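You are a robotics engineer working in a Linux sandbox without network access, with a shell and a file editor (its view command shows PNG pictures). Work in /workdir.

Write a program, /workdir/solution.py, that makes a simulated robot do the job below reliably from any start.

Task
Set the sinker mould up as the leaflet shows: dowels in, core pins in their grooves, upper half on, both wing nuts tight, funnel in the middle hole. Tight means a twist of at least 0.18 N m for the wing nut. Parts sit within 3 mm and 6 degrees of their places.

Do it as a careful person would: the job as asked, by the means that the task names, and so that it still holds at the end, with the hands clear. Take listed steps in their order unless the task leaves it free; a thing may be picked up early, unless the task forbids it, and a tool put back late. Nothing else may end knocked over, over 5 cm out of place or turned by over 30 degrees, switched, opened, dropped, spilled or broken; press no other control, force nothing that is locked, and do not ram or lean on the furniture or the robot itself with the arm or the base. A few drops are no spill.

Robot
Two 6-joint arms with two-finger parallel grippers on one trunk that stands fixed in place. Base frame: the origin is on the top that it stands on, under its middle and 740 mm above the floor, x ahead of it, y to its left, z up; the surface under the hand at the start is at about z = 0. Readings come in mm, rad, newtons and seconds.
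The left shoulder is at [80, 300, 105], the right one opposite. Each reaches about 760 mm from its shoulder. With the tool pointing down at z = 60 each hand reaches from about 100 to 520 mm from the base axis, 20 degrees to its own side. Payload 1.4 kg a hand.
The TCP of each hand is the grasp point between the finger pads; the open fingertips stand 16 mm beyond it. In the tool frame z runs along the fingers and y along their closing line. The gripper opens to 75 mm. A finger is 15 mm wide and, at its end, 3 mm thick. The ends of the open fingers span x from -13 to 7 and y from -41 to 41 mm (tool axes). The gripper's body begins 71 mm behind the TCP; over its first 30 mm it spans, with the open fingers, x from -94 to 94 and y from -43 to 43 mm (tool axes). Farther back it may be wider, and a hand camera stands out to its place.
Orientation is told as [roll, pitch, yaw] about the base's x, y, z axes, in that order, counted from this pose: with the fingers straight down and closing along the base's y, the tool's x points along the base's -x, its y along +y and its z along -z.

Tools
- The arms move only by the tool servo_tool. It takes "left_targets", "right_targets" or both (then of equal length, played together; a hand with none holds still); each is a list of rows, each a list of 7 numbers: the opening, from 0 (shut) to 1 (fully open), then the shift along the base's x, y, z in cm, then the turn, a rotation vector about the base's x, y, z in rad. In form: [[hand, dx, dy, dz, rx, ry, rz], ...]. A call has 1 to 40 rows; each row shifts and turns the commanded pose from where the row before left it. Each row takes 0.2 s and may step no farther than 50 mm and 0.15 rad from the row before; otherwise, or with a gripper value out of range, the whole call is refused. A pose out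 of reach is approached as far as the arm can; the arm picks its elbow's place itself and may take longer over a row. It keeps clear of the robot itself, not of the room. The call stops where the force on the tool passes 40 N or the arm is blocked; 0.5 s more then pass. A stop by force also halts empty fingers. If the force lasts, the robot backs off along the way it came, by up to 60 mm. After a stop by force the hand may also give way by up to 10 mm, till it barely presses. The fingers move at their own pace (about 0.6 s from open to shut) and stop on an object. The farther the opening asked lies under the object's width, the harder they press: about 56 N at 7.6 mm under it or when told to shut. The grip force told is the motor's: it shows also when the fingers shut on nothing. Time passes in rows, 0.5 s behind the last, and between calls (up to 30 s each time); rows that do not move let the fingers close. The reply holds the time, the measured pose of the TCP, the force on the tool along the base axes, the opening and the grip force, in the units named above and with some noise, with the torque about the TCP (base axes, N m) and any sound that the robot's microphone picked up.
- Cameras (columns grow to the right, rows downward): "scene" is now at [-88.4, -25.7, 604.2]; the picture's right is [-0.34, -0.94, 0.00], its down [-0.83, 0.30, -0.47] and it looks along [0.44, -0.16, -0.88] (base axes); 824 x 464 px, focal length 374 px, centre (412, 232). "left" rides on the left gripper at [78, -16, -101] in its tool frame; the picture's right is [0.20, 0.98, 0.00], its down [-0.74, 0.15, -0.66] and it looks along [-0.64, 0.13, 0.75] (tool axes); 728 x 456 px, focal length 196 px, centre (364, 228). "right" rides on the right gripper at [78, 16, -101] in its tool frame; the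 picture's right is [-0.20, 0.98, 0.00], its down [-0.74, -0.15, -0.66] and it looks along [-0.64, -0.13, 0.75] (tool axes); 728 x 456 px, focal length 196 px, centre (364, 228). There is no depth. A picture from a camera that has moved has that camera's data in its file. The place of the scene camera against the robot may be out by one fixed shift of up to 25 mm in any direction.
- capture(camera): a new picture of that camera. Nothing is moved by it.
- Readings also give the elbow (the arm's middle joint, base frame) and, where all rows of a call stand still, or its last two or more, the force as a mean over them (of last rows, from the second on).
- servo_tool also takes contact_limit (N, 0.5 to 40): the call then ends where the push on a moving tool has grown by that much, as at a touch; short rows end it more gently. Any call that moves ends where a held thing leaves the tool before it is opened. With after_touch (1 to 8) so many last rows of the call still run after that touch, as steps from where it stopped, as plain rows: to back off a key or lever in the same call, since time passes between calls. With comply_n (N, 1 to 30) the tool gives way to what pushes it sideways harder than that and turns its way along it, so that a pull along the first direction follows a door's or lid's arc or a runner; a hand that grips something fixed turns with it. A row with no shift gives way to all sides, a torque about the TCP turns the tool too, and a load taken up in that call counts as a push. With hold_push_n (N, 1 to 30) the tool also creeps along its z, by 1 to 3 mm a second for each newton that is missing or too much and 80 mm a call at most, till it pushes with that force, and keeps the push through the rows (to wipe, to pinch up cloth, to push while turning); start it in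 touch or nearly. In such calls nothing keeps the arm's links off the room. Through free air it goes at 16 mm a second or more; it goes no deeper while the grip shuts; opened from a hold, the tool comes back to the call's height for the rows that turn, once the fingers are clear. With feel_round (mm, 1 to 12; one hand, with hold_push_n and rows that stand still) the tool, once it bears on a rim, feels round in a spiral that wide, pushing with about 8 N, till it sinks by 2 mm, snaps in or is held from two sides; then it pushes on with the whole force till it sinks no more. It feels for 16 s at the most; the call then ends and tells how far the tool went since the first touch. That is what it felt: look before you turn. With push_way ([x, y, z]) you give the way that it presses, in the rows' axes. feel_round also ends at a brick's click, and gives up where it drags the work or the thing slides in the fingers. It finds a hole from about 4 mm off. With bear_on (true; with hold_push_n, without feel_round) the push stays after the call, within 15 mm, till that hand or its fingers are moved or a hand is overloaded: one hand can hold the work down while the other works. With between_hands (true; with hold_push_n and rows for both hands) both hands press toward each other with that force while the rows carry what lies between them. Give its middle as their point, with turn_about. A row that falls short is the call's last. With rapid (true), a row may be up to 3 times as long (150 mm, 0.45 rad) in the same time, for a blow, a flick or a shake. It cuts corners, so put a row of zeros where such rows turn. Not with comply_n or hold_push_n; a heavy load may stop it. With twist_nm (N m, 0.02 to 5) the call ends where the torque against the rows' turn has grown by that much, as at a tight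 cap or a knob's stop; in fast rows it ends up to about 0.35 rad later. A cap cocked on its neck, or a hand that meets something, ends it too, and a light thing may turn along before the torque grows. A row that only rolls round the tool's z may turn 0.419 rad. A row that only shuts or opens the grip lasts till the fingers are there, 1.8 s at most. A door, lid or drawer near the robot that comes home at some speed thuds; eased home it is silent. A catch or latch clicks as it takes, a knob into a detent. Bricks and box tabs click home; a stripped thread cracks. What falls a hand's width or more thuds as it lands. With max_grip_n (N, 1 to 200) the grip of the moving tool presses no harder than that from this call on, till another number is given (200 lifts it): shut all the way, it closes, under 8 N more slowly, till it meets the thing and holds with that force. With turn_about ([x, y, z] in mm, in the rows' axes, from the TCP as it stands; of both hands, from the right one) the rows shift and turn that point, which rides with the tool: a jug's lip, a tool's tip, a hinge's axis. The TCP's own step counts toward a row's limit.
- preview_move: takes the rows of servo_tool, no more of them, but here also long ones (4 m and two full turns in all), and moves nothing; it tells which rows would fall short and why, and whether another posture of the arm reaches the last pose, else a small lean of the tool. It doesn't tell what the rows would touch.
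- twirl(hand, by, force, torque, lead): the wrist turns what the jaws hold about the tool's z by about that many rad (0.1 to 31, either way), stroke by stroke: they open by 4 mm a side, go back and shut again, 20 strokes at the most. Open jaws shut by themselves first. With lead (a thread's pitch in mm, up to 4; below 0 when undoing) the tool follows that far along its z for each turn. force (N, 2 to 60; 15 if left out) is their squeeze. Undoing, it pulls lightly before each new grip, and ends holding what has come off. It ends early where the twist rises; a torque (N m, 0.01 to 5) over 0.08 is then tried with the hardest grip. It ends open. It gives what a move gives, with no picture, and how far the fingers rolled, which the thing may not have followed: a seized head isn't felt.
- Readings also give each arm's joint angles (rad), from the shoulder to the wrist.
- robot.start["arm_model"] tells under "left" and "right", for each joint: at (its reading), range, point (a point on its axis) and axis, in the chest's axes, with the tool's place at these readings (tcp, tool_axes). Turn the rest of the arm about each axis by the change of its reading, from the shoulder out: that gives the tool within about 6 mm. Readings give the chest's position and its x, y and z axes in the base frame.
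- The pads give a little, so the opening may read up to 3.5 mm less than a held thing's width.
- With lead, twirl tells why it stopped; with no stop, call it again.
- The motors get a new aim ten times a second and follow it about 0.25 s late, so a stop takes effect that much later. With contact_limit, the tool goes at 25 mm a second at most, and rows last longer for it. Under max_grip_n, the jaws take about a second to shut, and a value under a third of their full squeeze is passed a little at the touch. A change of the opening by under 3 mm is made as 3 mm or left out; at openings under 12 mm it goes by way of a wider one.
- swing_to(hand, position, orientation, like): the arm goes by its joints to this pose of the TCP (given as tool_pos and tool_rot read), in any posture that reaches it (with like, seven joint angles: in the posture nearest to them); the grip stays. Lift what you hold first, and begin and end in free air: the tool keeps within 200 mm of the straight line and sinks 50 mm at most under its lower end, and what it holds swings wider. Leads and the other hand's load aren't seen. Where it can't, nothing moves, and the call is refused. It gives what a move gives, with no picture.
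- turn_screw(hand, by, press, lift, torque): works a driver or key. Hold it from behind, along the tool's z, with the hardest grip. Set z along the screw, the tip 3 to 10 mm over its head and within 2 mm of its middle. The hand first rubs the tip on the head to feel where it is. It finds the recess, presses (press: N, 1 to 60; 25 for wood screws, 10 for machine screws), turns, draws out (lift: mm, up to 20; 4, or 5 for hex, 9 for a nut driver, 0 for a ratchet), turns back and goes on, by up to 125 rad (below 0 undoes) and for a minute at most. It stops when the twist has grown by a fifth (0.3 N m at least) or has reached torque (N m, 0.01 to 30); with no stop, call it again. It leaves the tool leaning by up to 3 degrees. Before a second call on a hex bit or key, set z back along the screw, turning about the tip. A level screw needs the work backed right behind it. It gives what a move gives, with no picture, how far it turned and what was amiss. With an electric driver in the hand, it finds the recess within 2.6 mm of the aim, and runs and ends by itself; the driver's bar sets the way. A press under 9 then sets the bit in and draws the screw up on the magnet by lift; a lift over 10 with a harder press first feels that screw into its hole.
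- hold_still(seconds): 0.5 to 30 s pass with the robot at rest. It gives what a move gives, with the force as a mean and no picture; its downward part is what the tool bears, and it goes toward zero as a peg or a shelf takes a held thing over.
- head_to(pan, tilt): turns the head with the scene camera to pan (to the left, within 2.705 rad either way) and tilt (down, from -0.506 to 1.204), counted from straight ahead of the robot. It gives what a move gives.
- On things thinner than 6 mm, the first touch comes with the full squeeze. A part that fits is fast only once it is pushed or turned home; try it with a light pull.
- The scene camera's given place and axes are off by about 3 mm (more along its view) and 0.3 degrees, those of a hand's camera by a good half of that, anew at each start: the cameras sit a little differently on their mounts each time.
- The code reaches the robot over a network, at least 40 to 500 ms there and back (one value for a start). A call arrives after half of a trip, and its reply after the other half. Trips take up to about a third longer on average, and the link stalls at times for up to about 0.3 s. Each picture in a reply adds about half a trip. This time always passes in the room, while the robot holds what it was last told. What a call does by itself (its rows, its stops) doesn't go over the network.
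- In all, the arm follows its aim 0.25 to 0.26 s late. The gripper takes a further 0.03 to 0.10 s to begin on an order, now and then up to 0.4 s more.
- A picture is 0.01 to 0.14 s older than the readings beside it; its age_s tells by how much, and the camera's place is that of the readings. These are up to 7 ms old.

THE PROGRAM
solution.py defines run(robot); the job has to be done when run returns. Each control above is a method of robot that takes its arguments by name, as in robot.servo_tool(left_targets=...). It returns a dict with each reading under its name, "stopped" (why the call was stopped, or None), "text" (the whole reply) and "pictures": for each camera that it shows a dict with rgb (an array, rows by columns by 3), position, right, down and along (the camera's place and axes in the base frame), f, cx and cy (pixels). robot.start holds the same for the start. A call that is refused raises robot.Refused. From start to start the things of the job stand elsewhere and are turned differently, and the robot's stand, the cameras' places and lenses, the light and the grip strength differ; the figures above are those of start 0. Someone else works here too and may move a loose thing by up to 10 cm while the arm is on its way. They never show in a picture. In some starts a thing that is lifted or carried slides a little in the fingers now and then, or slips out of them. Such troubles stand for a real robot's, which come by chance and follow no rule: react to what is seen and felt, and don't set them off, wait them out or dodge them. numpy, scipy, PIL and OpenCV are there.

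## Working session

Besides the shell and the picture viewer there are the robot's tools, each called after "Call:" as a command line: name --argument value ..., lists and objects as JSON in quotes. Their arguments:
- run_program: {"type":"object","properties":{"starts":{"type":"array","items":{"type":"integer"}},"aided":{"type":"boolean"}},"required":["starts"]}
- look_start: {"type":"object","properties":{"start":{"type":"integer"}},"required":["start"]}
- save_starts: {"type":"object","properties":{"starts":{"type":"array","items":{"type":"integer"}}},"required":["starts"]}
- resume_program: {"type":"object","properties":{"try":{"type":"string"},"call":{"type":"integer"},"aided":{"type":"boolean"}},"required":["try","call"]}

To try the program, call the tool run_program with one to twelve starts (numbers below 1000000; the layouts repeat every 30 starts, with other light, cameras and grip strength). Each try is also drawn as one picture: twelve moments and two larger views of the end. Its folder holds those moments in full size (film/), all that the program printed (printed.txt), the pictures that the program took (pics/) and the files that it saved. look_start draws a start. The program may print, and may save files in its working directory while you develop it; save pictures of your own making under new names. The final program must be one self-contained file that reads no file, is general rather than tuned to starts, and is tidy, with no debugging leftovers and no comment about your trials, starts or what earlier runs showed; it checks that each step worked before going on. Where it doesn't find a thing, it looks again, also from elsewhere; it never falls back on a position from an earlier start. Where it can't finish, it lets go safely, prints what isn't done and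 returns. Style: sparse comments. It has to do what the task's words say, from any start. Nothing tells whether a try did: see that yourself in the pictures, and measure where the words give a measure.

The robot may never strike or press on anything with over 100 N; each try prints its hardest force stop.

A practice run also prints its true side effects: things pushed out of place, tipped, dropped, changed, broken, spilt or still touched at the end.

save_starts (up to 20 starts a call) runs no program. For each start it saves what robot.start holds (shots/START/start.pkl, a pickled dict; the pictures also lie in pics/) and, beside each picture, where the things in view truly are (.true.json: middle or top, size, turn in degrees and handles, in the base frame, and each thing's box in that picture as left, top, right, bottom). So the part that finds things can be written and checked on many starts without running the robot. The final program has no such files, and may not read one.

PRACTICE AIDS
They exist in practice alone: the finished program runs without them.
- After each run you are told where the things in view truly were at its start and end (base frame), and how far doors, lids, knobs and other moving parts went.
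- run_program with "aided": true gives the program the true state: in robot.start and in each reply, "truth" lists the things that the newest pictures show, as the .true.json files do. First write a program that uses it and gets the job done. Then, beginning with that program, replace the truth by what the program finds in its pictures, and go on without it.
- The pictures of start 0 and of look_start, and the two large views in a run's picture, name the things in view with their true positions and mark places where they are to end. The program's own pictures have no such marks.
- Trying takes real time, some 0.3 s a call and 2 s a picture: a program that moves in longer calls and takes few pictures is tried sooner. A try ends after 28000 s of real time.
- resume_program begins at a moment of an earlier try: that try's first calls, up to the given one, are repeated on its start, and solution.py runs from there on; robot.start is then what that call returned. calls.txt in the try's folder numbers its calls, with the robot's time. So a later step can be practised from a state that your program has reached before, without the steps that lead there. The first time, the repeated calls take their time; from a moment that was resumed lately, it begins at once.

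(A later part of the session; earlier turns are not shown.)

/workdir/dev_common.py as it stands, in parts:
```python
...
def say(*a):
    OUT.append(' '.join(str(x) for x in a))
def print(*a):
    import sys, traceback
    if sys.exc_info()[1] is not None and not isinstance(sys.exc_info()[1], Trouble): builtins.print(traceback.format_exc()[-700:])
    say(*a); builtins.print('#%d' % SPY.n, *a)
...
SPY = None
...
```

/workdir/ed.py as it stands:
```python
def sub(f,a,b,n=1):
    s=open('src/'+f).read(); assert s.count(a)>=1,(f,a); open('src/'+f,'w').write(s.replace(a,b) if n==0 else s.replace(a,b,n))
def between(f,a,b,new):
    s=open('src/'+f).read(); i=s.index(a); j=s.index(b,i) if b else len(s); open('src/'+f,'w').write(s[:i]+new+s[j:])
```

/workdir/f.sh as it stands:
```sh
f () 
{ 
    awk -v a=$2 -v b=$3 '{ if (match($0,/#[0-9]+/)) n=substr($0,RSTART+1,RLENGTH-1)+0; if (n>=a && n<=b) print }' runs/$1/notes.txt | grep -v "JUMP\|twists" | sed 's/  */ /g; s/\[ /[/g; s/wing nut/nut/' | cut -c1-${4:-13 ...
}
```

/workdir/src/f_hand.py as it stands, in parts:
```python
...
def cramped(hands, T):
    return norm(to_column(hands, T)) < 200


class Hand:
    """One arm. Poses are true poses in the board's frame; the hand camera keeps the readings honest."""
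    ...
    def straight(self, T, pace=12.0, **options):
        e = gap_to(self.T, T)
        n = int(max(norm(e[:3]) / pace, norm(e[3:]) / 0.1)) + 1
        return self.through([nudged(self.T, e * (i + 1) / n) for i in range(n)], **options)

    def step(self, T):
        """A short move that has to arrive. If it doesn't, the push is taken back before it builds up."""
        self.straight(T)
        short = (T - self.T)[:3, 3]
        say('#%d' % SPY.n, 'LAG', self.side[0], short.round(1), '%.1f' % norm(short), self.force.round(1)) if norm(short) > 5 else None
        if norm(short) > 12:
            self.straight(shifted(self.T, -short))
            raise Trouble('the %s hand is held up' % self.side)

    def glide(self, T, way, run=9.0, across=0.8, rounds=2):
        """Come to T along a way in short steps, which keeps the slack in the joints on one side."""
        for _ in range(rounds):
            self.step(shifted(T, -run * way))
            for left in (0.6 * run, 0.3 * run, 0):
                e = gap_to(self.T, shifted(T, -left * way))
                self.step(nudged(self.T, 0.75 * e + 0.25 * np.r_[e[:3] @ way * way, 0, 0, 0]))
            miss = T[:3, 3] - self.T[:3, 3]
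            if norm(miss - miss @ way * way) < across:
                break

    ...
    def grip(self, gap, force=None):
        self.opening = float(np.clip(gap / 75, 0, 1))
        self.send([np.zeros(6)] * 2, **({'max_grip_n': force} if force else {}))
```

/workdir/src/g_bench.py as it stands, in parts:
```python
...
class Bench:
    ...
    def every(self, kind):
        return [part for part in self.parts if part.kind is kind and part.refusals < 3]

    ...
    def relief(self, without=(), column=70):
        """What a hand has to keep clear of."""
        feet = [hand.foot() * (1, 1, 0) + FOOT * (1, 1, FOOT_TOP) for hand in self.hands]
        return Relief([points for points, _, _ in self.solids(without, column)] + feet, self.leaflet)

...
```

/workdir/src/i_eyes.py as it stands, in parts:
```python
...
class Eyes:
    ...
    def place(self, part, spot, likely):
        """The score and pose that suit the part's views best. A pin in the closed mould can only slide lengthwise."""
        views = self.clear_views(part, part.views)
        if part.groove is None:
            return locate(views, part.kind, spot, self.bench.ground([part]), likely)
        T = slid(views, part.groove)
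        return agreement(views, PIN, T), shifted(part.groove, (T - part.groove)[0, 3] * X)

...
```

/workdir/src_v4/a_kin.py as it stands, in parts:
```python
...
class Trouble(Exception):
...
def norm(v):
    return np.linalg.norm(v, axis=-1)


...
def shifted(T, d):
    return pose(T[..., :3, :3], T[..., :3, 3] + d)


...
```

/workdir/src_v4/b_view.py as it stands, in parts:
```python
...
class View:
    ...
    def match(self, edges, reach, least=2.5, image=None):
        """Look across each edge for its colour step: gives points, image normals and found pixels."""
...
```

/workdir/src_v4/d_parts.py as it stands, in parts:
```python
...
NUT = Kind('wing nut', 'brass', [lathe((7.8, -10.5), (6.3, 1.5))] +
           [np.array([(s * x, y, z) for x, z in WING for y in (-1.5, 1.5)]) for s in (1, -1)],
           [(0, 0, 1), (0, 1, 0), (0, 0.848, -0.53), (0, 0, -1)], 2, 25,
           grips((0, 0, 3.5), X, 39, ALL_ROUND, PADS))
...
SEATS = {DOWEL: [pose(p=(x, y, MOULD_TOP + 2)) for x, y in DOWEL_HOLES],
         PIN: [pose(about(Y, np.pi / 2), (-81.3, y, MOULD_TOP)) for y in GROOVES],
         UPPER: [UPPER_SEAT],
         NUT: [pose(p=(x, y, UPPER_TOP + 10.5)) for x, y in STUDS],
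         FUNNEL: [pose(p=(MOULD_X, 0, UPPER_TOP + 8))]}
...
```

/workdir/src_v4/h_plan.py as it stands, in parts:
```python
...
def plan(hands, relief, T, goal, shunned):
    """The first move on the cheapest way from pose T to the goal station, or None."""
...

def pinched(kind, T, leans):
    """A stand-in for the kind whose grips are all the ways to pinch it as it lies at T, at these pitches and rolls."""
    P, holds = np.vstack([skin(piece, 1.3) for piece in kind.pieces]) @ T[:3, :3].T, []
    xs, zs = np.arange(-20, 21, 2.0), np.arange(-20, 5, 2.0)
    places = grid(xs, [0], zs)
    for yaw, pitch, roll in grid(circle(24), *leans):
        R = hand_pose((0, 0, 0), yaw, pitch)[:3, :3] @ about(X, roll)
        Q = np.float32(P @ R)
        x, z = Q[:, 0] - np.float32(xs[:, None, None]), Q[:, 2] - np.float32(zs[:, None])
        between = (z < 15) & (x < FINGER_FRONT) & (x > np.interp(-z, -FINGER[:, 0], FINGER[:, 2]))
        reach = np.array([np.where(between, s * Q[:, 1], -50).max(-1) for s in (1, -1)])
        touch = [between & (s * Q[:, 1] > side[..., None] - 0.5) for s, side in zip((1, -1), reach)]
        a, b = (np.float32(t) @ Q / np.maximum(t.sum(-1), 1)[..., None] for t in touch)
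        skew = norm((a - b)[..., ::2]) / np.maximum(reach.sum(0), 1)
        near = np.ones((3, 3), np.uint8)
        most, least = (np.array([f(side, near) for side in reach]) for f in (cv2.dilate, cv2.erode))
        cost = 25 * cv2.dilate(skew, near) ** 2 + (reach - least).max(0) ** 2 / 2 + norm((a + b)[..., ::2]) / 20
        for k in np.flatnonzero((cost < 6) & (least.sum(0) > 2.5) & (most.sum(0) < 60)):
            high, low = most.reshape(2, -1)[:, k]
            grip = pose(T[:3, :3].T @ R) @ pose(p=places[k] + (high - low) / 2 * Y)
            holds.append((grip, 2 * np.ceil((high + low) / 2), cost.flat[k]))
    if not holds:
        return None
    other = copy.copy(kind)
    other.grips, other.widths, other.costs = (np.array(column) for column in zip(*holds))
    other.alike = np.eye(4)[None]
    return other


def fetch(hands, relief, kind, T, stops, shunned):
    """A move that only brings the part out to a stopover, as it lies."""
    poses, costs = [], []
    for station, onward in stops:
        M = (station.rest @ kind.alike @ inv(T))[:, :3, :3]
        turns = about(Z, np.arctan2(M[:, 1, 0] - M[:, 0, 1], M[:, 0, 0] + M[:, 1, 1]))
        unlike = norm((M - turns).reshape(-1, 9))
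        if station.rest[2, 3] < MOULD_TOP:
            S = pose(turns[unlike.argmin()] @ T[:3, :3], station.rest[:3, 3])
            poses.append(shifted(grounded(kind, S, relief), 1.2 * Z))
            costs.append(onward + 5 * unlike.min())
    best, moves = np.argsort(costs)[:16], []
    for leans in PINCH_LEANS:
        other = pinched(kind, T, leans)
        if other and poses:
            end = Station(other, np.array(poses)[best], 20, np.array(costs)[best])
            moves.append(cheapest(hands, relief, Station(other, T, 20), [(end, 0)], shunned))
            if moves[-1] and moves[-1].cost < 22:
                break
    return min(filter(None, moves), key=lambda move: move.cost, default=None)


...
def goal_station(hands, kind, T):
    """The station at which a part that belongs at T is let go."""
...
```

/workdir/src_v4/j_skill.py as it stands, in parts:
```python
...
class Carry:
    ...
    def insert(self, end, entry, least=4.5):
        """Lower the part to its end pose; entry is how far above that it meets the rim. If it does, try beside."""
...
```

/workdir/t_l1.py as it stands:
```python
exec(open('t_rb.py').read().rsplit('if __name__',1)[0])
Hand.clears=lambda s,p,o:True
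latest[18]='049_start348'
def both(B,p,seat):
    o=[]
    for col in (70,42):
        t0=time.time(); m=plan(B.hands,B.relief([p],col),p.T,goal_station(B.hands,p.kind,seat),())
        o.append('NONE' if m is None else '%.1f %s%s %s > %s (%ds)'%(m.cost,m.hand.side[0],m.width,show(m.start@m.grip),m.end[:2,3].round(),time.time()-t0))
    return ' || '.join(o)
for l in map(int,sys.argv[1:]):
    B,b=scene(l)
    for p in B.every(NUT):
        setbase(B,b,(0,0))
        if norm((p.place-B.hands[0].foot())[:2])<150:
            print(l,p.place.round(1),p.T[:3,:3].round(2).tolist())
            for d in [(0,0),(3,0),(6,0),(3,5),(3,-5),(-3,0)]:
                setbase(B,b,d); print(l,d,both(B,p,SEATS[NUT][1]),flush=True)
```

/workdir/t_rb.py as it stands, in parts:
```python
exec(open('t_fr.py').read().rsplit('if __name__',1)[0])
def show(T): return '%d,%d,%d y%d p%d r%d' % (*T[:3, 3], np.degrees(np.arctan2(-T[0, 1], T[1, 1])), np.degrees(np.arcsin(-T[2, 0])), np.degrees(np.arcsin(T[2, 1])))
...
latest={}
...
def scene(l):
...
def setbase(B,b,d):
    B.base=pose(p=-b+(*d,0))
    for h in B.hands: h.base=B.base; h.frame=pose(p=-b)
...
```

```bash
cd /workdir; . ./f.sh; f 060_start391 372 480 150; echo; f 060_start361 318 480 150
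```

```text
#374 examine nut 0.84 [-163.8 -195.7 7.8] t90 | err [0.2 -0.7 -0.2] t90
 #377 PREVIEW righ row 25, 26 (row 25: the arm would meet the robot's body; short by 3.0 mm an
 #378 PREVIEW righ row 12, 13, 14, 15, 16, 17, 18, 19, 20, 21, 22, 23, 24, 25, 26, 27, 28, 29,
 #380 PREVIEW righ row 13, 14, 15, 16, 17, 18, 19, 20, 21, 22, 23, 24, 25, 26, 27, 28, 29, 30 
PLAN nut 23.3 left 14.0 -170,-192,27 y15 p0 r-12 -> 123,335,28 y72 p0 r-12 False
#385 refresh nut 0.84 [-163.8 -195.5 7.5] t90 | err [0.2 -0.5 -0.5] t90
#391 at grip 10.4 miss [-0.5 -2.4 -1.6] shift [-0.2 0.1 0.3] roll 16
#392 LAG l [-1. -1.1 9.6] 9.7 [-0.4 7. -2. ]
#396 at grip 13.7 miss [0.5 -1.6 -5.1] shift [-0.2 0.1 0.3] roll 16
#397 LAG l [0.9 -2.5 10.1] 10.4 [-1.6 5.2 -1.4]
#401 at grip 10.1 miss [1.2 -0.9 -0.8] shift [0. -0. 0.2] roll 16
#402 shut 14 l [-0.1 -0.9 0.4 -0. -0.1 -0.1] F [-0.5 2.5 0.2] M [-0.04 0.02 0.02] gap 0.0
Setback: the fingers closed to 0 mm on the nut.
#409 examine nut 0.75 [-162.5 -197.1 7.1] t92 | err [-0.5 0.9 -0.9] t90
#412 examine nut 0.70 [-163. -196.4 7. ] t92 | err [-1. 1.6 -1. ] t90
 #415 PREVIEW righ row 25, 26, 27, 28 (row 25: the arm would meet the robot's body; short by 3
 #417 PREVIEW righ row 12, 13, 14, 15, 16, 17, 18, 19, 20, 21, 22, 23, 24, 25, 26, 27, 28, 29,
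 #418 PREVIEW righ row 12, 13, 14, 15, 16, 17, 18, 19, 20, 21, 22, 23, 24, 25, 26, 27, 28, 29,
PLAN nut 21.6 left 28.0 -161,-197,28 y-161 p14 r11 -> 102,110,43 y-129 p14 r11 False
Setback: no free way for the left hand.
#425 examine nut 0.80 [-161.7 -198.1 5.8] t92 | err [0.3 -0.1 -2.2] t90
#428 examine nut 0.81 [-161.7 -198. 6.1] t91 | err [0.3 -0. -1.9] t90
 #432 PREVIEW righ row 13, 14, 15, 16, 17, 18, 19, 20, 21, 22, 23, 24, 25, 26, 27, 28, 29, 30 
 #433 PREVIEW righ row 12, 13, 14, 15, 16, 17, 18, 19, 20, 21, 22, 23, 24, 25, 26, 27, 28, 29,
PLAN nut 24.6 left 26.0 -166,-201,27 y14 p0 r-12 -> 132,333,29 y87 p0 r-12 False
#438 refresh nut 0.84 [-161.7 -197.8 6.6] t92 | err [0.3 0.2 -1.4] t90
#444 at grip 9.7 miss [-0.5 -1.8 -1.2] shift [0.1 0.3 0.2] roll 17
#445 shut 26 l [-0.9 0.2 -3. 0. 0.6 -0.2] F [-0.1 -0.5 0.8] M [0.01 0.02 0.04] gap 13.7
#448 lifted nut 0.00 [-162.7 -195.8 19.3] t92 | err [1.3 2.2 -0.7] t88 [-6.54 6.61 18.26]
#451 brought nut 0.00 [129. 338. 32.7] t92 | err [-1. 2. -0.3] t88
#456 laid l [0.3 0.7 -0.6 -0.1 -0.1 -0.3] F [0.2 -0.1 0.7] M [0. 0.02 0.04] gap 13.5
#457 laid nut 0.00 [130.3 339.9 8. ] t91 | err [-0.7 1.9 -1. ] t87
#461 examine nut 0.83 [131.4 337.6 7.8] t88 | err [0.4 -0.4 -0.2] t90
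#463 examine nut 0.83 [131.5 338. 7.7] t91 | err [0.5 -0. -0.3] t90
PLAN nut 15.8 left 39 128,336,17 y24 p0 r0 -> 128,343,17 y-60 p0 r0 False
#465 refresh nut 0.84 [131.4 338. 7.2] t91 | err [0.4 0. -0.8] t90
#472 at grip 2.6 miss [-0.5 1.1 -1.8] shift [0.4 -0.2 -1.1] roll 17
#473 LAG l [0.1 0.9 11.4] 11.4 [-1.3 0. -0.4]
#478 at grip 4.6 miss [-0.2 0.2 -2.5] shift [0.5 -0.2 -1.1] roll 17
#479 shut 39 l [-0.6 0.7 -0.8 0.6 -0.2 -0.1] F [1.7 0.9 3.7] M [0.07 0.09 0.02] gap 38.3

 #319 PREVIEW righ row 13, 14, 15, 16, 17, 18, 19, 20, 21, 22, 23, 24, 25, 26, 27, 28, 29, 30 
 #321 PREVIEW righ row 13, 14, 15, 16, 17, 18, 19, 20, 21, 22, 23, 24, 25, 26, 27, 28, 29, 30 
PLAN nut 23.3 left 14.0 -171,-192,27 y15 p0 r-11 -> 123,335,28 y72 p0 r-11 False
#326 refresh nut 0.84 [-163.9 -195.5 7.7] t90 | err [0.1 -0.5 -0.3] t90
#332 at grip 11.1 miss [-0.8 -0.2 -1.9] shift [-0.1 0. 0.1] roll 16
#333 shut 14 l [0.4 -2.1 1.5 -0.4 -0.2 0. ] F [0.2 0.4 0.4] M [0.04 0.01 -0.02] gap 0.0
Setback: the fingers closed to 0 mm on the nut.
#340 examine nut 0.84 [-163.5 -198.1 7.8] t90 | err [0.5 -0.1 -0.2] t90
#343 examine nut 0.84 [-163.7 -198. 7.7] t91 | err [0.3 0. -0.3] t90
 #347 PREVIEW righ row 13, 14, 15, 16, 17, 18, 19, 20, 21, 22, 23, 24, 25, 26, 27, 28, 29, 30 
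PLAN nut 24.2 left 28.0 -168,-201,28 y15 p0 r-12 -> 131,333,29 y81 p0 r-12 False
#352 refresh nut 0.84 [-163.6 -197.9 7.5] t91 | err [0.4 0.1 -0.5] t90
#358 at grip 9.0 miss [-0.4 -0.2 1.3] shift [-0.1 0.1 0.2] roll 17
 #359 servo_tool STOP stopped in row 2 (left hand): the held thing left the tool; the commanded pose is now the measured one []
#359 shut 28 l [-0.3 -0.4 1.9 -0.1 0.5 -0.4] F [-0.2 0.8 0.5] M [-0.04 -0.04 0.02] gap 4.0
Setback: the nut slipped out of the fingers.
#368 examine nut 0.64 [-164.7 -201.7 22.3] t93 | err [-2.7 4.3 14.3] t90
#371 examine nut 0.62 [-162.4 -205.3 9.1] t118 | err [-0.4 0.7 1.1] t90
#374 examine nut 0.71 [-162.7 -205.3 10.2] t124 | err [-0.7 0.7 2.2] t90
PLAN nut 26.0 right 28.0 -165,-200,30 y3 p-15 r-11 -> 75,-103,47 y103 p-15 r-11 False
#382 refresh nut 0.78 [-162.5 -205.1 10.1] t124 | err [-0.5 0.9 2.1] t90
#388 at grip 7.7 miss [0.3 -0.5 0. ] shift [0.6 0.1 -1.3] roll 16
#389 shut 28 r [-2. -1.6 2.5 -0.4 0.6 -0.2] F [0.1 0.1 0.7] M [-0.04 0.09 0.01] gap 0.0
Setback: the fingers closed to 0 mm on the nut.
#394 examine nut 0.74 [-162.5 -206.4 8.1] t124 | err [-0.5 -0.4 0.1] t90
 #395 PREVIEW righ row 17, 18 (row 17: the arm would meet the robot's body; short by 3.0 mm an
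 #396 PREVIEW righ row 18 (row 18: the arm would meet the robot's body; short by 6.0 mm and 0.
 #397 PREVIEW righ row 18 (row 18: the arm would meet the robot's body; short by 8.0 mm and 0.
 #398 PREVIEW righ row 18 (row 18: the arm would meet the robot's body; short by 9.0 mm and 0.
 #399 PREVIEW righ row 24 (row 24: the arm would meet the robot's body; short by 5.0 mm and 0.
 #400 PREVIEW righ row 24 (row 24: the arm would meet the robot's body; short by 7.0 mm and 0.
 #401 PREVIEW righ row 24 (row 24: the arm would meet the robot's body; short by 8.0 mm and 0.
 #402 PREVIEW righ row 24 (row 24: the arm would meet the robot's body; short by 5.0 mm and 0.
 #403 PREVIEW righ row 24 (row 24: the arm would meet the robot's body; short by 8.0 mm and 0.
 #404 PREVIEW righ row 24 (row 24: the arm would meet the robot's body; short by 7.0 mm and 0.
 #405 PREVIEW righ row 24 (row 24: the arm would meet the robot's body; short by 10.0 mm and 0
 #406 PREVIEW righ row 24 (row 24: the arm would meet the robot's body; short by 8.0 mm and 0.
 #407 PREVIEW righ row 24 (row 24: the arm would meet the robot's body; short by 8.0 mm and 0.
 #408 PREVIEW righ row 24 (row 24: the arm would meet the robot's body; short by 5.0 mm and 0.
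 #409 PREVIEW righ row 24 (row 24: the arm would meet the robot's body; short by 6.0 mm and 0.
 #410 PREVIEW righ row 24 (row 24: the arm would meet the robot's body; short by 5.0 mm and 0.
 #411 REACH right hand arm can: row 16 (row 16: the arm would meet the robot's body; short by 6.0 mm and 0.0 rad)
#412 examine nut 0.73 [-162.9 -205.9 10. ] t124 | err [-0.9 0.1 2. ] t90
PLAN nut 24.5 left 32.0 -157,-203,29 y-176 p14 r11 -> 46,244,45 y-76 p14 r11 False
#421 refresh nut 0.60 [-162.9 -205.9 10.2] t124 | err [-0.9 0.1 2.2] t90
#427 at grip 8.2 miss [-0.2 0.6 1.2] shift [-0.4 0.4 0. ] roll 15
#428 shut 32 l [0. -1.8 3.5 -0.6 -0.2 -0. ] F [-0.1 0.8 0.5] M [0.05 0.01 0.06] gap 0.0
Setback: the fingers closed to 0 mm on the nut.
#436 examine nut 0.83 [-163.3 -188.7 7.8] t89 | err [0.7 -0.7 -0.2] t90
 #437 PREVIEW righ row 17, 18 (row 17: the arm would meet the robot's body; short by 4.0 mm an
 #438 PREVIEW righ row 18 (row 18: the arm would meet the robot's body; short by 6.0 mm and 0.
 #439 PREVIEW righ row 18 (row 18: the arm would meet the robot's body; short by 8.0 mm and 0.
 #440 PREVIEW righ row 18 (row 18: the arm would meet the robot's body; short by 10.0 mm and 0
 #441 PREVIEW righ row 24 (row 24: the arm would meet the robot's body; short by 6.0 mm and 0.
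 #442 PREVIEW righ row 24 (row 24: the arm would meet the robot's body; short by 9.0 mm and 0.
 #443 PREVIEW righ row 24 (row 24: the arm would meet the robot's body; short by 9.0 mm and 0.
 #444 PREVIEW righ row 24 (row 24: the arm would meet the robot's body; short by 6.0 mm and 0.
 #445 PREVIEW righ row 24 (row 24: the arm would meet the robot's body; short by 9.0 mm and 0.
 #446 PREVIEW righ row 24 (row 24: the arm would meet the robot's body; short by 7.0 mm and 0.
 #447 PREVIEW righ row 24 (row 24: the arm would meet the robot's body; short by 10.0 mm and 0
 #448 PREVIEW righ row 24 (row 24: the arm would meet the robot's body; short by 9.0 mm and 0.
 #449 PREVIEW righ row 24 (row 24: the arm would meet the robot's body; short by 9.0 mm and 0.
 #450 PREVIEW righ row 24 (row 24: the arm would meet the robot's body; short by 6.0 mm and 0.
 #451 PREVIEW righ row 24 (row 24: the arm would meet the robot's body; short by 7.0 mm and 0.
 #452 PREVIEW righ row 24 (row 24: the arm would meet the robot's body; short by 6.0 mm and 0.
 #453 REACH right hand arm can: row 16 (row 16: the arm would meet the robot's body; short by 6.0 mm and 0.0 rad)
#454 examine nut 0.83 [-163.7 -188.3 7.8] t91 | err [0.3 -0.3 -0.2] t90
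 #458 PREVIEW righ row 13, 14, 15, 16, 17, 18, 19, 20, 21, 22, 23, 24, 25, 26, 27, 28, 29, 30 
 #459 PREVIEW righ row 17, 18, 19, 20, 21, 22, 23, 24, 25, 26 (row 17: the arm would meet the 
 #460 PREVIEW righ row 12, 13, 14, 15, 16, 17, 18, 19, 20, 21, 22, 23, 24, 25, 26, 27, 28, 29,
 #461 PREVIEW righ row 16, 17, 18, 19, 20, 21, 22, 23, 24, 25, 26, 27, 28 (row 16: the arm wou
 #463 PREVIEW righ row 15, 16, 17, 18, 19, 20, 21, 22, 23, 24, 25, 26, 27, 28 (row 15: the arm
 #465 PREVIEW righ row 13, 14, 15, 16, 17, 18, 19, 20, 21, 22, 23, 24, 25, 26, 27, 28, 29, 30 
 #466 PREVIEW righ row 25, 26, 27, 28, 29, 30 (row 25: the arm would meet the robot's body; sh
 #467 PREVIEW righ row 17, 18, 19, 20, 21, 22, 23, 24, 25, 26 (row 17: the arm would meet the 
 #468 PREVIEW righ row 12, 13, 14, 15, 16, 17, 18, 19, 20, 21, 22, 23, 24, 25, 26, 27, 28, 29,
 #469 PREVIEW righ row 12, 13, 14, 15, 16, 17, 18, 19, 20, 21, 22, 23, 24, 25, 26, 27, 28, 29,
PLAN nut 22.8 left 28.0 -169,-188,28 y-15 p0 r-12 -> 129,333,29 y71 p0 r-12 False
#474 refresh nut 0.82 [-163.4 -188.1 7.6] t91 | err [0.6 -0.1 -0.4] t90
#476 LAG l [0. 0.7 -6.3] 6.4 [0.3 -2.7 0.7]
#480 at grip 5.0 miss [-1.2 0.9 -1.1] shift [0.4 0.3 -0.6] roll 18
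```

```bash
cd /workdir; python3 - <<'EOF'
import sys; sys.path.insert(0,'/workdir')
from ed import *
between('f_hand.py','    def step(self, T):','    def glide(','''    def step(self, T, way):
        """A short move that has to arrive. If it doesn't, the push is taken back before it builds up."""
        self.straight(T)
        short = (T - self.T)[:3, 3]
        say('#%d' % SPY.n, 'LAG', self.side[0], short.round(1), '%.1f' % (short @ way), self.force.round(1)) if short @ way > 5 else None
        if short @ way > 11:
            self.straight(shifted(self.T, -short))
            raise Trouble('the %s hand is held up' % self.side)

''')
sub('f_hand.py','self.step(shifted(T, -run * way))','self.step(shifted(T, -run * way), way)')
sub('f_hand.py','np.r_[e[:3] @ way * way, 0, 0, 0]))','np.r_[e[:3] @ way * way, 0, 0, 0]), way)')
EOF
sed -n 1,100p src/d_parts.py; grep -h "^PLAN" runs/0[45]*/notes.txt runs/060*/notes.txt -A12 | grep -c "shut"
```

```text
# ---------------------------------------------------------------- the loose parts; each has its axis along z

def lathe(*profile, n=20):
    return np.array([(r * np.cos(t), r * np.sin(t), z) for r, z in profile for t in circle(n)])


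def skin(piece, step):
    """Points about a step apart on a convex piece."""
    faces = ConvexHull(piece).equations
    P = grid(*(np.linspace(a, b, int((b - a) / step) + 2) for a, b in zip(piece.min(0), piece.max(0))))
    height = P @ faces[:, :3].T + faces[:, 3]
    face, height = faces[height.argmax(1), :3], height.max(1)
    return (P - height[:, None] * face)[abs(height) < 0.45 * step]


def resting(pieces, up):
    """The pose in which a part lies on z = 0 with this direction of its own upward."""
    R = about(Y, np.pi) if up[2] < -0.99 else swing(unit(up), Z)
    return pose(R, (0, 0, -(np.vstack(pieces) @ R.T)[:, 2].min()))


def degrees(first, last, step):
    return np.radians(np.arange(first, last + step / 2, step))


def grips(anchor, closing, width, leans, pads, cost=0.0):
    """Tool poses in a part's frame, with a point (x, z) of the pad at the anchor, leaning about the closing line."""
    return [(pose(swing(Y, closing) @ about(Y, lean) @ DOWN, anchor) @ pose(p=(-x, 0, -z)), width, cost + extra)
            for lean in leans for x, z, extra in pads]


class Kind:
    """Convex pieces, resting poses, symmetries and grips of one sort of part."""

    def __init__(self, name, colour, pieces, ups, spins, force, holds, ends=1):
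        self.name, self.colour, self.pieces, self.force = name, colour, pieces, force
        self.mistaken = ('grey', 'dark', 'blue') if colour in ('grey', 'dark') else (colour,)
        self.points = np.vstack(pieces)
        self.radius, self.mark = norm(self.points).max(), -27.5 * Z * (colour == 'blue')
        self.cloud = np.vstack([skin(piece, 4 + self.radius / 10) for piece in pieces])
        self.rests = [resting(pieces, vec(*up)) for up in ups]
        self.round, self.sure = spins > 2, 0.45 if name in ('dowel', 'core pin') else 0.55
        self.alike = np.array([pose(about(X, a) @ about(Z, b)) for a in circle(ends) for b in circle(spins)])
        self.grips, self.widths, self.costs = (np.array(column) for column in zip(*holds))


PADS = [(0, 7, 0.0), (0, 9.5, 0.3), (1.5, 10, 0.5), (-1.5, 10, 0.5), (2, 11.5, 1.2), (-2, 11.5, 1.2)]
ALL_ROUND = degrees(-180, 172.5, 7.5)
WING = vec((6.5, -9), (13, -6.5), (19.5, 1.5), (19.5, 4), (17.5, 9.5), (14.5, 10.5), (10, 8.5), (6.5, 1.5))

DOWEL = Kind('dowel', 'grey', [lathe((5, -14), (6, -13), (6, 13), (5, 14))], [(0, 0, 1), (1, 0, 0)], 24, 60,
             grips((0, 0, 6.5), Y, 12, degrees(-90, 90, 7.5), PADS) +
             grips((0, 0, 9), Y, 12, degrees(-90, 90, 7.5), PADS, 0.4), ends=2)
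FUNNEL = Kind('funnel', 'dark', [lathe((6.8, -19), (7.9, -11)), lathe((10.2, -11), (18.3, 7.5), (18.8, 19), n=32)],
              [(0, 0, 1), (0.906, 0, 0.423), (0, 0, -1)], 24, 25,
              grips((0, 0, 13), Y, 37.5, ALL_ROUND, PADS[:1]) + grips((0, 0, 10.5), Y, 37.5, ALL_ROUND, PADS[1:4], 1))
NUT = Kind('wing nut', 'brass', [lathe((7.8, -10.5), (6.3, 1.5))] +
           [np.array([(s * x, y, z) for x, z in WING for y in (-1.5, 1.5)]) for s in (1, -1)],
           [(0, 0, 1), (0, 1, 0), (0, 0.848, -0.53), (0, 0, -1)], 2, 25,
           grips((0, 0, 3.5), X, 39, ALL_ROUND, PADS))
PIN = Kind('core pin', 'blue', [lathe((6, -41.5), (7, -40.5), (7, -13.5)), lathe((6, -13.5), (6, -7.5)),
                                lathe((2.5, -7.5), (2.5, 41.5), n=12)], [(0.998, 0, -0.06)], 36, 60,
           [grip for z, cost in ((-23, 0), (-20.5, 0.3)) for grip in grips(
               (0, 0, z), Y, 14, np.r_[degrees(-130, -50, 10), degrees(50, 130, 10)], [(0, 9, 0), (0, 11, 0.3)], cost)])
UPPER = Kind('upper half', 'grey', [grid((-28, 28), (-99, 99), (-9, 9))], [(0, 0, 1)], 2, 200,
             grips((0, 0, 4), X, 56, degrees(-30, 30, 7.5), [(0, 11, 0)]))


SEATS = {DOWEL: [pose(p=(x, y, MOULD_TOP + 2)) for x, y in DOWEL_HOLES],
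         PIN: [pose(about(Y, np.pi / 2), (-81.3, y, MOULD_TOP)) for y in GROOVES],
         UPPER: [UPPER_SEAT],
         NUT: [pose(p=(x, y, UPPER_TOP + 10.5)) for x, y in STUDS],
         FUNNEL: [pose(p=(MOULD_X, 0, UPPER_TOP + 8))]}
STORED = {PIN: [pose(about(Y, np.pi / 2), (x, y, 28)) for x, y in PIN_RESTS], UPPER: [UPPER_REST]}


def homes(kind):
    """The poses in which the fixtures can hold a part of this kind."""
    heights = {DOWEL: (0, 5, 10), UPPER: (0, 8, 16, 24, 32), NUT: (0, 3.5, 7, 12)}.get(kind, [0])
    return STORED.get(kind, []) + [shifted(seat, z * Z) @ pose(about(Z, yaw)) for seat in SEATS[kind] for z in heights
                                   for yaw in (degrees(0, 165, 15) if kind is NUT else [0])]


class Part:
    def __init__(self, kind, T):
        self.kind, self.T, self.views = kind, T, []
        self.handled = self.tight = self.done = False
        self.refusals, self.groove, self.doubted = 0, None, None

    @property
    def place(self):
        return self.T[:3, 3]

    @property
    def mark(self):
        return apply(self.T, self.kind.mark)


403
```

```bash
cd /workdir; python3 - <<'EOF'
import glob,re
for f in sorted(glob.glob('runs/0[3-6]*/notes.txt')):
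    L=open(f).read().split('\n')
    for i,l in enumerate(L):
        m=re.match(r'PLAN (.*?) ([\d.]+) (left|right) (\d+\.0) (\S+ \S+ \S+ \S+) ->',l)
        if m:
            j=i+1
            while j<len(L) and not L[j].startswith('PLAN'): j+=1
            seg=L[i:j]
            g=[s for s in seg if 'at grip' in s]; sh=[s for s in seg if ' shut ' in s]; sb=[s for s in seg if 'Setback' in s]
            if sh: print(f[5:-10],m.group(1)[-5:],m.group(2),m.group(4),m.group(5),'room',g[-1].split()[3],'gap',sh[0].split()[-1],'FAIL' if sb else 'ok')
EOF
```

```text
030_start38 g nut 18.3 14.0 -27,-293,27 y89 p0 r0 room 12.9 gap 11.8 ok
030_start40 g nut 11.4 40.0 -164,-136,30 y29 p0 r0 room 2.9 gap 37.4 ok
030_start51 g nut 22.6 20.0 163,24,26 y0 p30 r0 room 10.1 gap 11.6 ok
030_start61 g nut 24.9 32.0 -163,-199,27 y0 p0 r0 room 9.2 gap 30.4 ok
030_start61 g nut 22.6 24.0 151,-47,29 y135 p0 r0 room 1.6 gap 0.0 FAIL
030_start61 g nut 15.1 4.0 166,-51,30 y59 p30 r0 room 9.0 gap 3.0 ok
031_start44 e pin 10.8 36.0 15,210,48 y-90 p0 r0 room 20.6 gap 32.7 FAIL
031_start44 g nut 18.5 14.0 -92,-253,41 y89 p0 r0 room 14.0 gap 11.5 ok
031_start44 g nut 19.1 14.0 56,98,39 y-135 p0 r0 room 12.6 gap 11.5 ok
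031_start46 g nut 22.7 26.0 109,-132,38 y29 p29 r0 room 7.2 gap 0.0 FAIL
031_start46 g nut 22.1 30.0 134,-136,39 y75 p29 r0 room 9.3 gap 0.0 FAIL
031_start46 g nut 22.2 40.0 139,-116,31 y119 p0 r0 room 5.2 gap 14.3 ok
031_start53 g nut 17.8 14.0 -75,-292,27 y-59 p0 r0 room 13.6 gap 11.7 ok
031_start54 g nut 20.7 14.0 47,-236,39 y-45 p0 r0 room 11.5 gap 11.7 ok
031_start54 g nut 17.6 34.0 74,-299,17 y-30 p0 r0 room 2.8 gap 31.5 ok
031_start57 dowel 21.8 14.0 -119,-141,40 y74 p0 r0 room 2.5 gap 0.0 FAIL
031_start57 dowel 20.6 10.0 -128,-137,40 y15 p0 r0 room 11.8 gap 0.0 FAIL
031_start57 dowel 19.9 30.0 -104,-138,32 y-59 p0 r0 room 4.3 gap 26.5 ok
031_start57 g nut 19.9 12.0 53,-293,17 y-90 p0 r0 room 4.3 gap 10.4 ok
033_start64 g nut 8.1 32.0 65,-217,41 y105 p0 r0 room 3.7 gap 30.2 FAIL
033_start64 g nut 8.0 32.0 73,-221,44 y120 p0 r0 room 3.6 gap 30.6 ok
033_start64 g nut 14.9 40.0 38,-199,44 y-15 p0 r0 room 5.4 gap 38.2 ok
033_start64 g nut 7.9 32.0 56,-216,45 y29 p0 r0 room 6.3 gap 8.3 FAIL
033_start66 g nut 9.0 18.0 61,-227,40 y59 p0 r0 room 7.5 gap 11.6 ok
033_start83 g nut 9.2 18.0 -34,-324,25 y-15 p0 r0 room 10.6 gap 11.9 ok
033_start84 g nut 4.9 14.0 73,-294,27 y89 p0 r0 room 14.3 gap 11.7 ok
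033_start84 g nut 6.3 14.0 72,-235,39 y89 p0 r0 room 11.5 gap 11.7 ok
033_start84 g nut 6.4 14.0 75,-236,39 y89 p0 r0 room 8.8 gap 11.7 ok
034_start74 g nut 9.6 14.0 -117,-286,24 y59 p0 r0 room 7.2 gap 14.7 ok
034_start79 g nut 21.3 14.0 64,-288,29 y44 p29 r0 room 12.8 gap 11.7 ok
034_start81 g nut 21.9 18.0 163,24,26 y0 p30 r0 room 10.0 gap 11.5 ok
035_start106 g nut 21.2 14.0 123,-121,39 y135 p0 r0 room 11.9 gap 11.5 ok
035_start110 g nut 17.7 12.0 -182,-210,19 y149 p0 r0 room 5.5 gap 10.4 ok
035_start113 g nut 16.6 36.0 -74,-299,21 y60 p0 r0 room 5.9 gap 30.4 ok
035_start114 g nut 16.7 12.0 64,-292,27 y0 p0 r0 room 13.2 gap 0.0 FAIL
035_start114 g nut 19.0 14.0 73,-284,25 y-90 p0 r0 room 11.3 gap 11.8 ok
035_start115 g nut 19.5 16.0 6,-281,29 y-90 p0 r0 room 15.3 gap 11.7 ok
035_start98 g nut 18.0 18.0 -29,-292,27 y-45 p0 r0 room 13.0 gap 11.6 ok
036_start128 g nut 20.3 32.0 -1,-208,41 y44 p0 r0 room 13.8 gap 30.4 ok
036_start128 g nut 17.7 14.0 -28,-297,27 y89 p0 r0 room 13.0 gap 11.7 ok
036_start134 g nut 17.7 14.0 -93,-253,39 y90 p0 r0 room 10.5 gap 11.5 ok
036_start134 g nut 18.1 32.0 40,90,41 y-15 p0 r0 room 6.4 gap 30.7 ok
036_start137 g nut 20.8 38.0 -149,-290,19 y-75 p0 r0 room 5.4 gap 11.9 ok
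036_start137 g nut 18.5 14.0 -186,8,27 y74 p0 r0 room 12.6 gap 11.7 ok
036_start140 g nut 17.9 18.0 -166,-210,27 y0 p0 r0 room 10.7 gap 16.0 ok
036_start140 g nut 20.7 26.0 0,-237,40 y-30 p29 r0 room 12.9 gap 0.0 FAIL
036_start140 g nut 21.5 14.0 5,-233,33 y0 p29 r0 room 3.0 gap 10.5 ok
037_start152 g nut 21.9 18.0 -173,-124,26 y14 p0 r0 room 7.6 gap 11.6 ok
038_start169 g nut 21.3 14.0 63,-289,28 y45 p0 r0 room 10.1 gap 11.7 ok
038_start169 g nut 20.5 26.0 -2,-333,27 y89 p0 r0 room 13.5 gap 25.5 ok
038_start169 g nut 20.0 14.0 -20,-344,25 y0 p0 r0 room 11.8 gap 11.7 ok
038_start169 g nut 20.5 14.0 -16,-344,25 y0 p0 r0 room 10.8 gap 11.7 ok
038_start170 g nut 17.6 18.0 -166,-210,27 y0 p0 r0 room 9.1 gap 12.5 FAIL
038_start170 g nut 20.2 20.0 -185,-213,27 y29 p0 r0 room 13.8 gap 0.0 FAIL
038_start170 g nut 20.8 18.0 -175,-216,28 y60 p0 r0 room 11.0 gap 0.0 FAIL
038_start170 g nut 19.3 32.0 -166,-200,29 y105 p0 r0 room 2.2 gap 0.7 FAIL
038_start170 g nut 21.6 40.0 -176,-194,18 y-165 p0 r0 room 5.6 gap 38.3 ok
038_start170 g nut 17.4 14.0 -80,-288,27 y15 p0 r0 room 13.4 gap 11.4 ok
038_start204 g nut 16.9 12.0 65,-292,27 y0 p0 r0 room 14.1 gap 0.0 FAIL
038_start204 g nut 19.0 14.0 73,-283,25 y-90 p0 r0 room 11.0 gap 11.6 ok
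039_start199 g nut 20.8 14.0 63,-289,28 y45 p0 r0 room 11.7 gap 11.4 ok
039_start210 g nut 17.0 14.0 21,-290,27 y89 p0 r0 room 13.5 gap 11.6 ok
039_start213 g nut 18.8 14.0 -172,-149,30 y0 p0 r0 room 16.7 gap 11.3 ok
039_start213 g nut 19.6 24.0 -150,-268,29 y89 p0 r0 room 2.1 gap 3.8 FAIL
039_start213 g nut 23.5 26.0 -149,-315,26 y-15 p-30 r0 room 8.6 gap 0.3 FAIL
039_start213 g nut 23.0 14.0 -164,-281,26 y-120 p29 r0 room 10.1 gap 11.6 ok
039_start225 g nut 27.2 32.0 160,-209,30 y14 p29 r0 room 8.7 gap 5.3 FAIL
039_start225 g nut 25.9 20.0 170,-202,28 y-15 p29 r0 room 7.1 gap 13.7 ok
041_start241 g nut 33.4 16.0 -166,-188,23 y150 p0 r0 room 9.8 gap 13.2 ok
041_start243 g nut 19.7 14.0 -173,-149,29 y0 p0 r0 room 16.2 gap 11.2 ok
041_start243 g nut 19.8 24.0 -150,-270,30 y105 p0 r0 room 3.8 gap 7.6 FAIL
041_start261 g nut 21.7 18.0 165,23,27 y15 p29 r0 room 12.8 gap 11.2 ok
041_start263 g nut 16.9 36.0 -75,-301,19 y59 p0 r0 room 5.1 gap 31.2 ok
045_start301 g nut 22.2 28.0 -169,-198,28 y14 p0 r-11 room 8.7 gap 0.0 FAIL
045_start301 g nut 21.4 18.0 -172,-177,25 y-18 p14 r-11 room 3.7 gap 15.6 ok
045_start301 g nut 20.6 18.0 109,204,38 y-30 p0 r0 room 10.6 gap 12.0 ok
045_start301 g nut 20.5 14.0 106,-230,41 y-15 p0 r0 room 13.6 gap 11.6 FAIL
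045_start315 g nut 27.5 16.0 164,-207,31 y75 p15 r0 room 2.1 gap 13.7 ok
045_start315 g nut 24.7 16.0 -178,100,30 y15 p0 r0 room 4.2 gap 14.4 ok
045_start315 g nut 23.8 40.0 35,105,32 y-45 p0 r0 room 4.1 gap 38.4 ok
045_start317 g nut 21.5 32.0 -147,-271,26 y-105 p30 r0 room 8.3 gap 11.5 ok
045_start320 g nut 18.3 18.0 -166,-211,27 y0 p0 r0 room 10.2 gap 11.3 FAIL
045_start321 g nut 22.6 18.0 163,23,24 y15 p29 r0 room 8.1 gap 11.5 ok
045_start331 g nut 22.4 18.0 -163,-187,26 y165 p0 r12 room 10.3 gap 16.0 ok
045_start333 g nut 19.4 14.0 -174,-149,29 y0 p0 r0 room 15.1 gap 11.2 ok
045_start333 g nut 22.1 32.0 -162,-265,22 y-143 p29 r10 room 2.8 gap 11.6 ok
050_start348 dowel 35.8 12.0 -167,-179,39 y0 p-30 r0 room 8.3 gap 10.1 FAIL
050_start348 g nut 23.0 14.0 -165,-122,25 y11 p15 r-11 room 3.5 gap 11.6 ok
050_start348 g nut 21.6 24.0 -134,-325,25 y-83 p-29 r-10 room 5.5 gap 0.0 FAIL
050_start348 g nut 23.2 18.0 -132,-304,26 y23 p-30 r10 room 6.3 gap 11.6 ok
050_start361 g nut 22.9 16.0 -169,-189,26 y0 p0 r-12 room 6.2 gap 0.5 FAIL
050_start361 g nut 25.1 32.0 -159,-206,27 y18 p-15 r-11 room 2.4 gap 0.0 FAIL
050_start361 g nut 26.2 24.0 -178,-214,26 y0 p0 r-12 room 8.8 gap 24.7 ok
050_start363 g nut 19.4 14.0 -171,-149,30 y0 p0 r0 room 15.5 gap 11.1 ok
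050_start363 g nut 22.3 32.0 -162,-265,22 y-143 p30 r10 room 2.1 gap 30.2 ok
050_start377 g nut 21.8 32.0 -147,-271,26 y-105 p29 r0 room 11.4 gap 13.8 ok
050_start378 g nut 21.9 14.0 -168,-123,29 y11 p14 r-11 room 8.9 gap 11.6 ok
060_start301 g nut 22.3 28.0 -169,-198,28 y14 p0 r-11 room 9.0 gap 11.6 ok
060_start348 g nut 22.9 14.0 -165,-122,25 y11 p15 r-11 room 4.3 gap 11.6 ok
060_start361 g nut 23.3 14.0 -171,-192,27 y15 p0 r-11 room 11.1 gap 0.0 FAIL
060_start361 g nut 24.2 28.0 -168,-201,28 y15 p0 r-12 room 9.0 gap 4.0 FAIL
060_start361 g nut 26.0 28.0 -165,-200,30 y3 p-15 r-11 room 7.7 gap 0.0 FAIL
060_start361 g nut 24.5 32.0 -157,-203,29 y-176 p14 r11 room 8.2 gap 0.0 FAIL
060_start361 g nut 22.8 28.0 -169,-188,28 y-15 p0 r-12 room 5.0 gap 11.5 ok
060_start361 g nut 21.5 32.0 98,-228,41 y29 p0 r0 room 2.6 gap 0.0 FAIL
060_start361 g nut 20.2 18.0 100,-233,41 y105 p0 r0 room 13.7 gap 0.0 FAIL
060_start361 g nut 21.1 20.0 99,-236,40 y89 p30 r0 room 10.6 gap 18.0 ok
060_start363 g nut 19.6 14.0 -171,-149,30 y0 p0 r0 room 16.9 gap 0.0 FAIL
060_start363 g nut 20.1 16.0 -174,-147,28 y30 p29 r0 room 1.0 gap 11.5 ok
060_start363 g nut 21.9 32.0 -163,-266,21 y-143 p30 r10 room 2.4 gap 30.4 ok
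060_start377 g nut 18.5 26.0 -141,-281,25 y-75 p0 r-12 room 6.9 gap 11.7 ok
060_start391 g nut 23.3 14.0 -170,-192,27 y15 p0 r-12 room 10.1 gap 0.0 FAIL
060_start391 g nut 24.6 26.0 -166,-201,27 y14 p0 r-12 room 9.7 gap 13.7 ok
```

```bash
cd /workdir; cat > t_pw.py <<'EOF'
exec(open('t_rb.py').read().rsplit('if __name__',1)[0])
Hand.clears=lambda s,p,o:True
latest[18]='049_start348'
src=open('src/h_plan.py').read()
src=src[src.index('def pinched'):src.index('def fetch')]
def variant(w):
    exec(src.replace('cost.flat[k]))','cost.flat[k] + %f * ((reach - least).max(0) ** 2).flat[k]))\n            INFO[id(kind), grip.tobytes()] = ((reach - least).max(0).flat[k], cv2.dilate(skew, near).flat[k], 15 - (a + b)[..., 2].flat[k] / 2 + places[k][2])'%w),globals())
INFO={}
for l in map(int,sys.argv[1:]):
    B,b=scene(l); setbase(B,b,(0,0))
    for p in B.every(NUT):
        for w in (0,1.5):
            variant(w); INFO.clear()
            ms=[plan(B.hands,B.relief([p],col),p.T,goal_station(B.hands,p.kind,SEATS[NUT][1]),()) for col in ((70,42) if cramped(B.hands,p.T) else (70,))]
            m=min(filter(None,ms),key=lambda m:m.cost)
            if m.station.kind is NUT: break
            T=m.start@m.grip
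            print(l,p.place.round(),'w',w,'%.1f %s%s %s'%(m.cost,m.hand.side[0],m.width,show(T)),'sens %.1f skew %.2f depth %.1f'%INFO[id(NUT),m.grip.tobytes()],flush=True)
EOF
(python3 t_pw.py 1 18 20 15 21 24 19 > o1.txt 2>&1 &  python3 t_pw.py 3 17 8 14 23 0 25 > o0.txt 2>&1; wait); cat o1.txt o0.txt
```

```text
1 [-164. -196.    8.] w 0 22.6 l16.0 -169,-189,26 y0 p0 r-12 sens 1.7 skew 0.18 depth 0.3
1 [-164. -196.    8.] w 1.5 23.3 l14.0 -157,-186,27 y30 p0 r-12 sens 0.0 skew 0.15 depth 0.6
18 [-169. -122.    8.] w 0 21.0 r12.0 -182,-113,23 y119 p0 r12 sens 0.1 skew 0.10 depth 2.5
18 [-169. -122.    8.] w 1.5 21.0 r12.0 -182,-113,23 y119 p0 r12 sens 0.1 skew 0.10 depth 2.5
20 [-165. -207.    8.] w 0 18.7 l12.0 -186,-210,21 y-15 p0 r0 sens 0.9 skew 0.11 depth 2.2
20 [-165. -207.    8.] w 1.5 18.8 l18.0 -164,-210,27 y180 p0 r0 sens 0.0 skew 0.08 depth 0.3
15 [ 165. -208.   11.] w 0 26.6 r34.0 159,-216,28 y18 p14 r11 sens 0.0 skew 0.11 depth 0.3
15 [ 165. -208.   11.] w 1.5 26.6 r34.0 159,-216,28 y18 p14 r11 sens 0.0 skew 0.11 depth 0.3
21 [172.  20.   8.] w 0 21.2 r18.0 164,22,27 y14 p30 r0 sens 0.0 skew 0.16 depth 0.4
21 [172.  20.   8.] w 1.5 21.2 r18.0 164,22,27 y14 p30 r0 sens 0.0 skew 0.16 depth 0.4
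24 [  69. -293.    8.] w 0 17.0 r14.0 73,-292,27 y90 p0 r0 sens 0.0 skew 0.07 depth 0.9
24 [  69. -293.    8.] w 1.5 17.0 r14.0 73,-292,27 y90 p0 r0 sens 0.0 skew 0.07 depth 0.9
19 [  64. -281.   10.] w 0 21.7 r14.0 58,-292,26 y44 p30 r0 sens 0.0 skew 0.06 depth 0.8
19 [  64. -281.   10.] w 1.5 21.7 r14.0 58,-292,26 y44 p30 r0 sens 0.0 skew 0.06 depth 0.8
3 [-167. -154.    8.] w 0 20.8 l14.0 -175,-149,23 y0 p0 r0 sens 0.1 skew 0.07 depth 3.2
3 [-167. -154.    8.] w 1.5 20.8 l14.0 -175,-149,23 y0 p0 r0 sens 0.1 skew 0.07 depth 3.2
3 [-157. -268.   11.] w 0 21.1 l26.0 -154,-260,30 y-83 p30 r10 sens 0.0 skew 0.16 depth 1.1
3 [-157. -268.   11.] w 1.5 21.1 l26.0 -154,-260,30 y-83 p30 r10 sens 0.0 skew 0.16 depth 1.1
17 [-153. -279.    8.] w 0 20.8 l32.0 -148,-273,27 y-104 p30 r0 sens 0.0 skew 0.12 depth 0.6
17 [-153. -279.    8.] w 1.5 20.8 l32.0 -148,-273,27 y-104 p30 r0 sens 0.0 skew 0.12 depth 0.6
8 [ -24. -293.    8.] w 0 17.2 r14.0 -28,-289,27 y90 p0 r0 sens 0.1 skew 0.07 depth 1.0
8 [ -24. -293.    8.] w 1.5 17.2 r14.0 -28,-289,27 y90 p0 r0 sens 0.1 skew 0.07 depth 1.0
14 [ -89. -260.   22.] w 0 17.5 r14.0 -93,-260,41 y90 p0 r0 sens 0.0 skew 0.06 depth 0.9
14 [ -89. -260.   22.] w 1.5 17.5 r14.0 -93,-260,41 y90 p0 r0 sens 0.0 skew 0.06 depth 0.9
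23 [ -72. -290.    8.] w 0 17.2 r18.0 -75,-288,27 y75 p0 r0 sens 0.0 skew 0.10 depth 0.3
23 [ -72. -290.    8.] w 1.5 17.2 r18.0 -75,-288,27 y75 p0 r0 sens 0.0 skew 0.10 depth 0.3
0 [  17. -291.    8.] w 0 17.0 r14.0 21,-292,27 y90 p0 r0 sens 0.0 skew 0.06 depth 1.0
0 [  17. -291.    8.] w 1.5 17.0 r14.0 21,-292,27 y90 p0 r0 sens 0.0 skew 0.06 depth 1.0
25 [   3. -273.    9.] w 0 20.8 r18.0 6,-287,23 y90 p30 r0 sens 0.0 skew 0.09 depth 0.4
25 [   3. -273.    9.] w 1.5 20.8 r18.0 6,-287,23 y90 p30 r0 sens 0.0 skew 0.09 depth 0.4
```

```bash
cd /workdir; python3 - <<'EOF'
import sys; sys.path.insert(0,'/workdir')
from ed import *
sub('h_plan.py',"cost = 25 * cv2.dilate(skew, near) ** 2 + (reach - least).max(0) ** 2 / 2 + norm((a + b)[..., ::2]) / 20\n        for k in np.flatnonzero((cost < 6) &",
 "slope, cost = (reach - least).max(0) ** 2, 25 * cv2.dilate(skew, near) ** 2 + norm((a + b)[..., ::2]) / 20\n        for k in np.flatnonzero((cost + slope / 2 < 6) &")
sub('h_plan.py',"cost.flat[k]))","cost.flat[k] + 2 * slope.flat[k]))")
EOF
grep -n "slope" src/h_plan.py; (python3 t_l1.py 1 20 > o1.txt 2>&1 &  python3 t_18.py 0 > o0.txt 2>&1; wait); cat o1.txt o0.txt
```

```text
193:        slope, cost = (reach - least).max(0) ** 2, 25 * cv2.dilate(skew, near) ** 2 + norm((a + b)[..., ::2]) / 20
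194:        for k in np.flatnonzero((cost + slope / 2 < 6) & (least.sum(0) > 2.5) & (most.sum(0) < 60)):
197:            holds.append((grip, 2 * np.ceil((high + low) / 2), cost.flat[k] + 2 * slope.flat[k]))
1 [-164.  -195.7    7.8] [[0.51, -0.15, -0.85], [-0.81, 0.24, -0.53], [0.29, 0.96, 0.01]]
1 (0, 0) 29.5 l14.0 -157,-186,29 y11 p15 r-11 > [100. 110.] (5s) || 23.3 l14.0 -157,-186,27 y30 p0 r-12 > [100. 110.] (5s)
1 (3, 0) 29.5 l14.0 -157,-186,29 y11 p15 r-11 > [100. 110.] (5s) || 23.3 l14.0 -157,-186,27 y30 p0 r-12 > [100. 110.] (5s)
1 (6, 0) 30.2 l14.0 -157,-186,29 y11 p15 r-11 > [130. 340.] (5s) || 24.0 l14.0 -157,-186,27 y30 p0 r-12 > [130. 340.] (5s)
1 (3, 5) 32.2 l16.0 -169,-189,26 y0 p0 r-12 > [100. 110.] (5s) || 23.3 l14.0 -157,-186,27 y30 p0 r-12 > [100. 110.] (5s)
1 (3, -5) 25.5 l30.0 -156,-194,28 y15 p0 r-12 > [130. 340.] (5s) || 23.7 l26.0 -167,-200,28 y30 p0 r-12 > [130. 340.] (5s)
1 (-3, 0) 29.5 l14.0 -157,-186,29 y11 p15 r-11 > [100. 120.] (5s) || 23.3 l14.0 -157,-186,27 y30 p0 r-12 > [100. 120.] (5s)
(0, 0) NONE || 13.4 l12 -161,-173,33 y-105 p37 r0 > [10. 40.] (9s)
(3, 9) NONE || 17.7 r12 -159,-180,31 y-15 p-29 r0 > [-80. 150.] (8s)
(-3, -9) NONE || 12.4 r12 -160,-179,30 y0 p-7 r0 > [-76.  68.] (9s)
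(0, 0) NONE || 30.5 r14.0 -165,-181,24 y90 p0 r12 > [10. 40.] (10s)
(3, 9) NONE || NONE
(-3, -9) NONE || 30.4 r14.0 -165,-181,24 y90 p0 r12 > [10. 40.] (10s)
(0, 0) NONE || NONE
(3, 9) NONE || NONE
(-3, -9) NONE || 38.7 r12.0 -171,-191,26 y-41 p-14 r-11 > [ 70. 240.] (8s)
```

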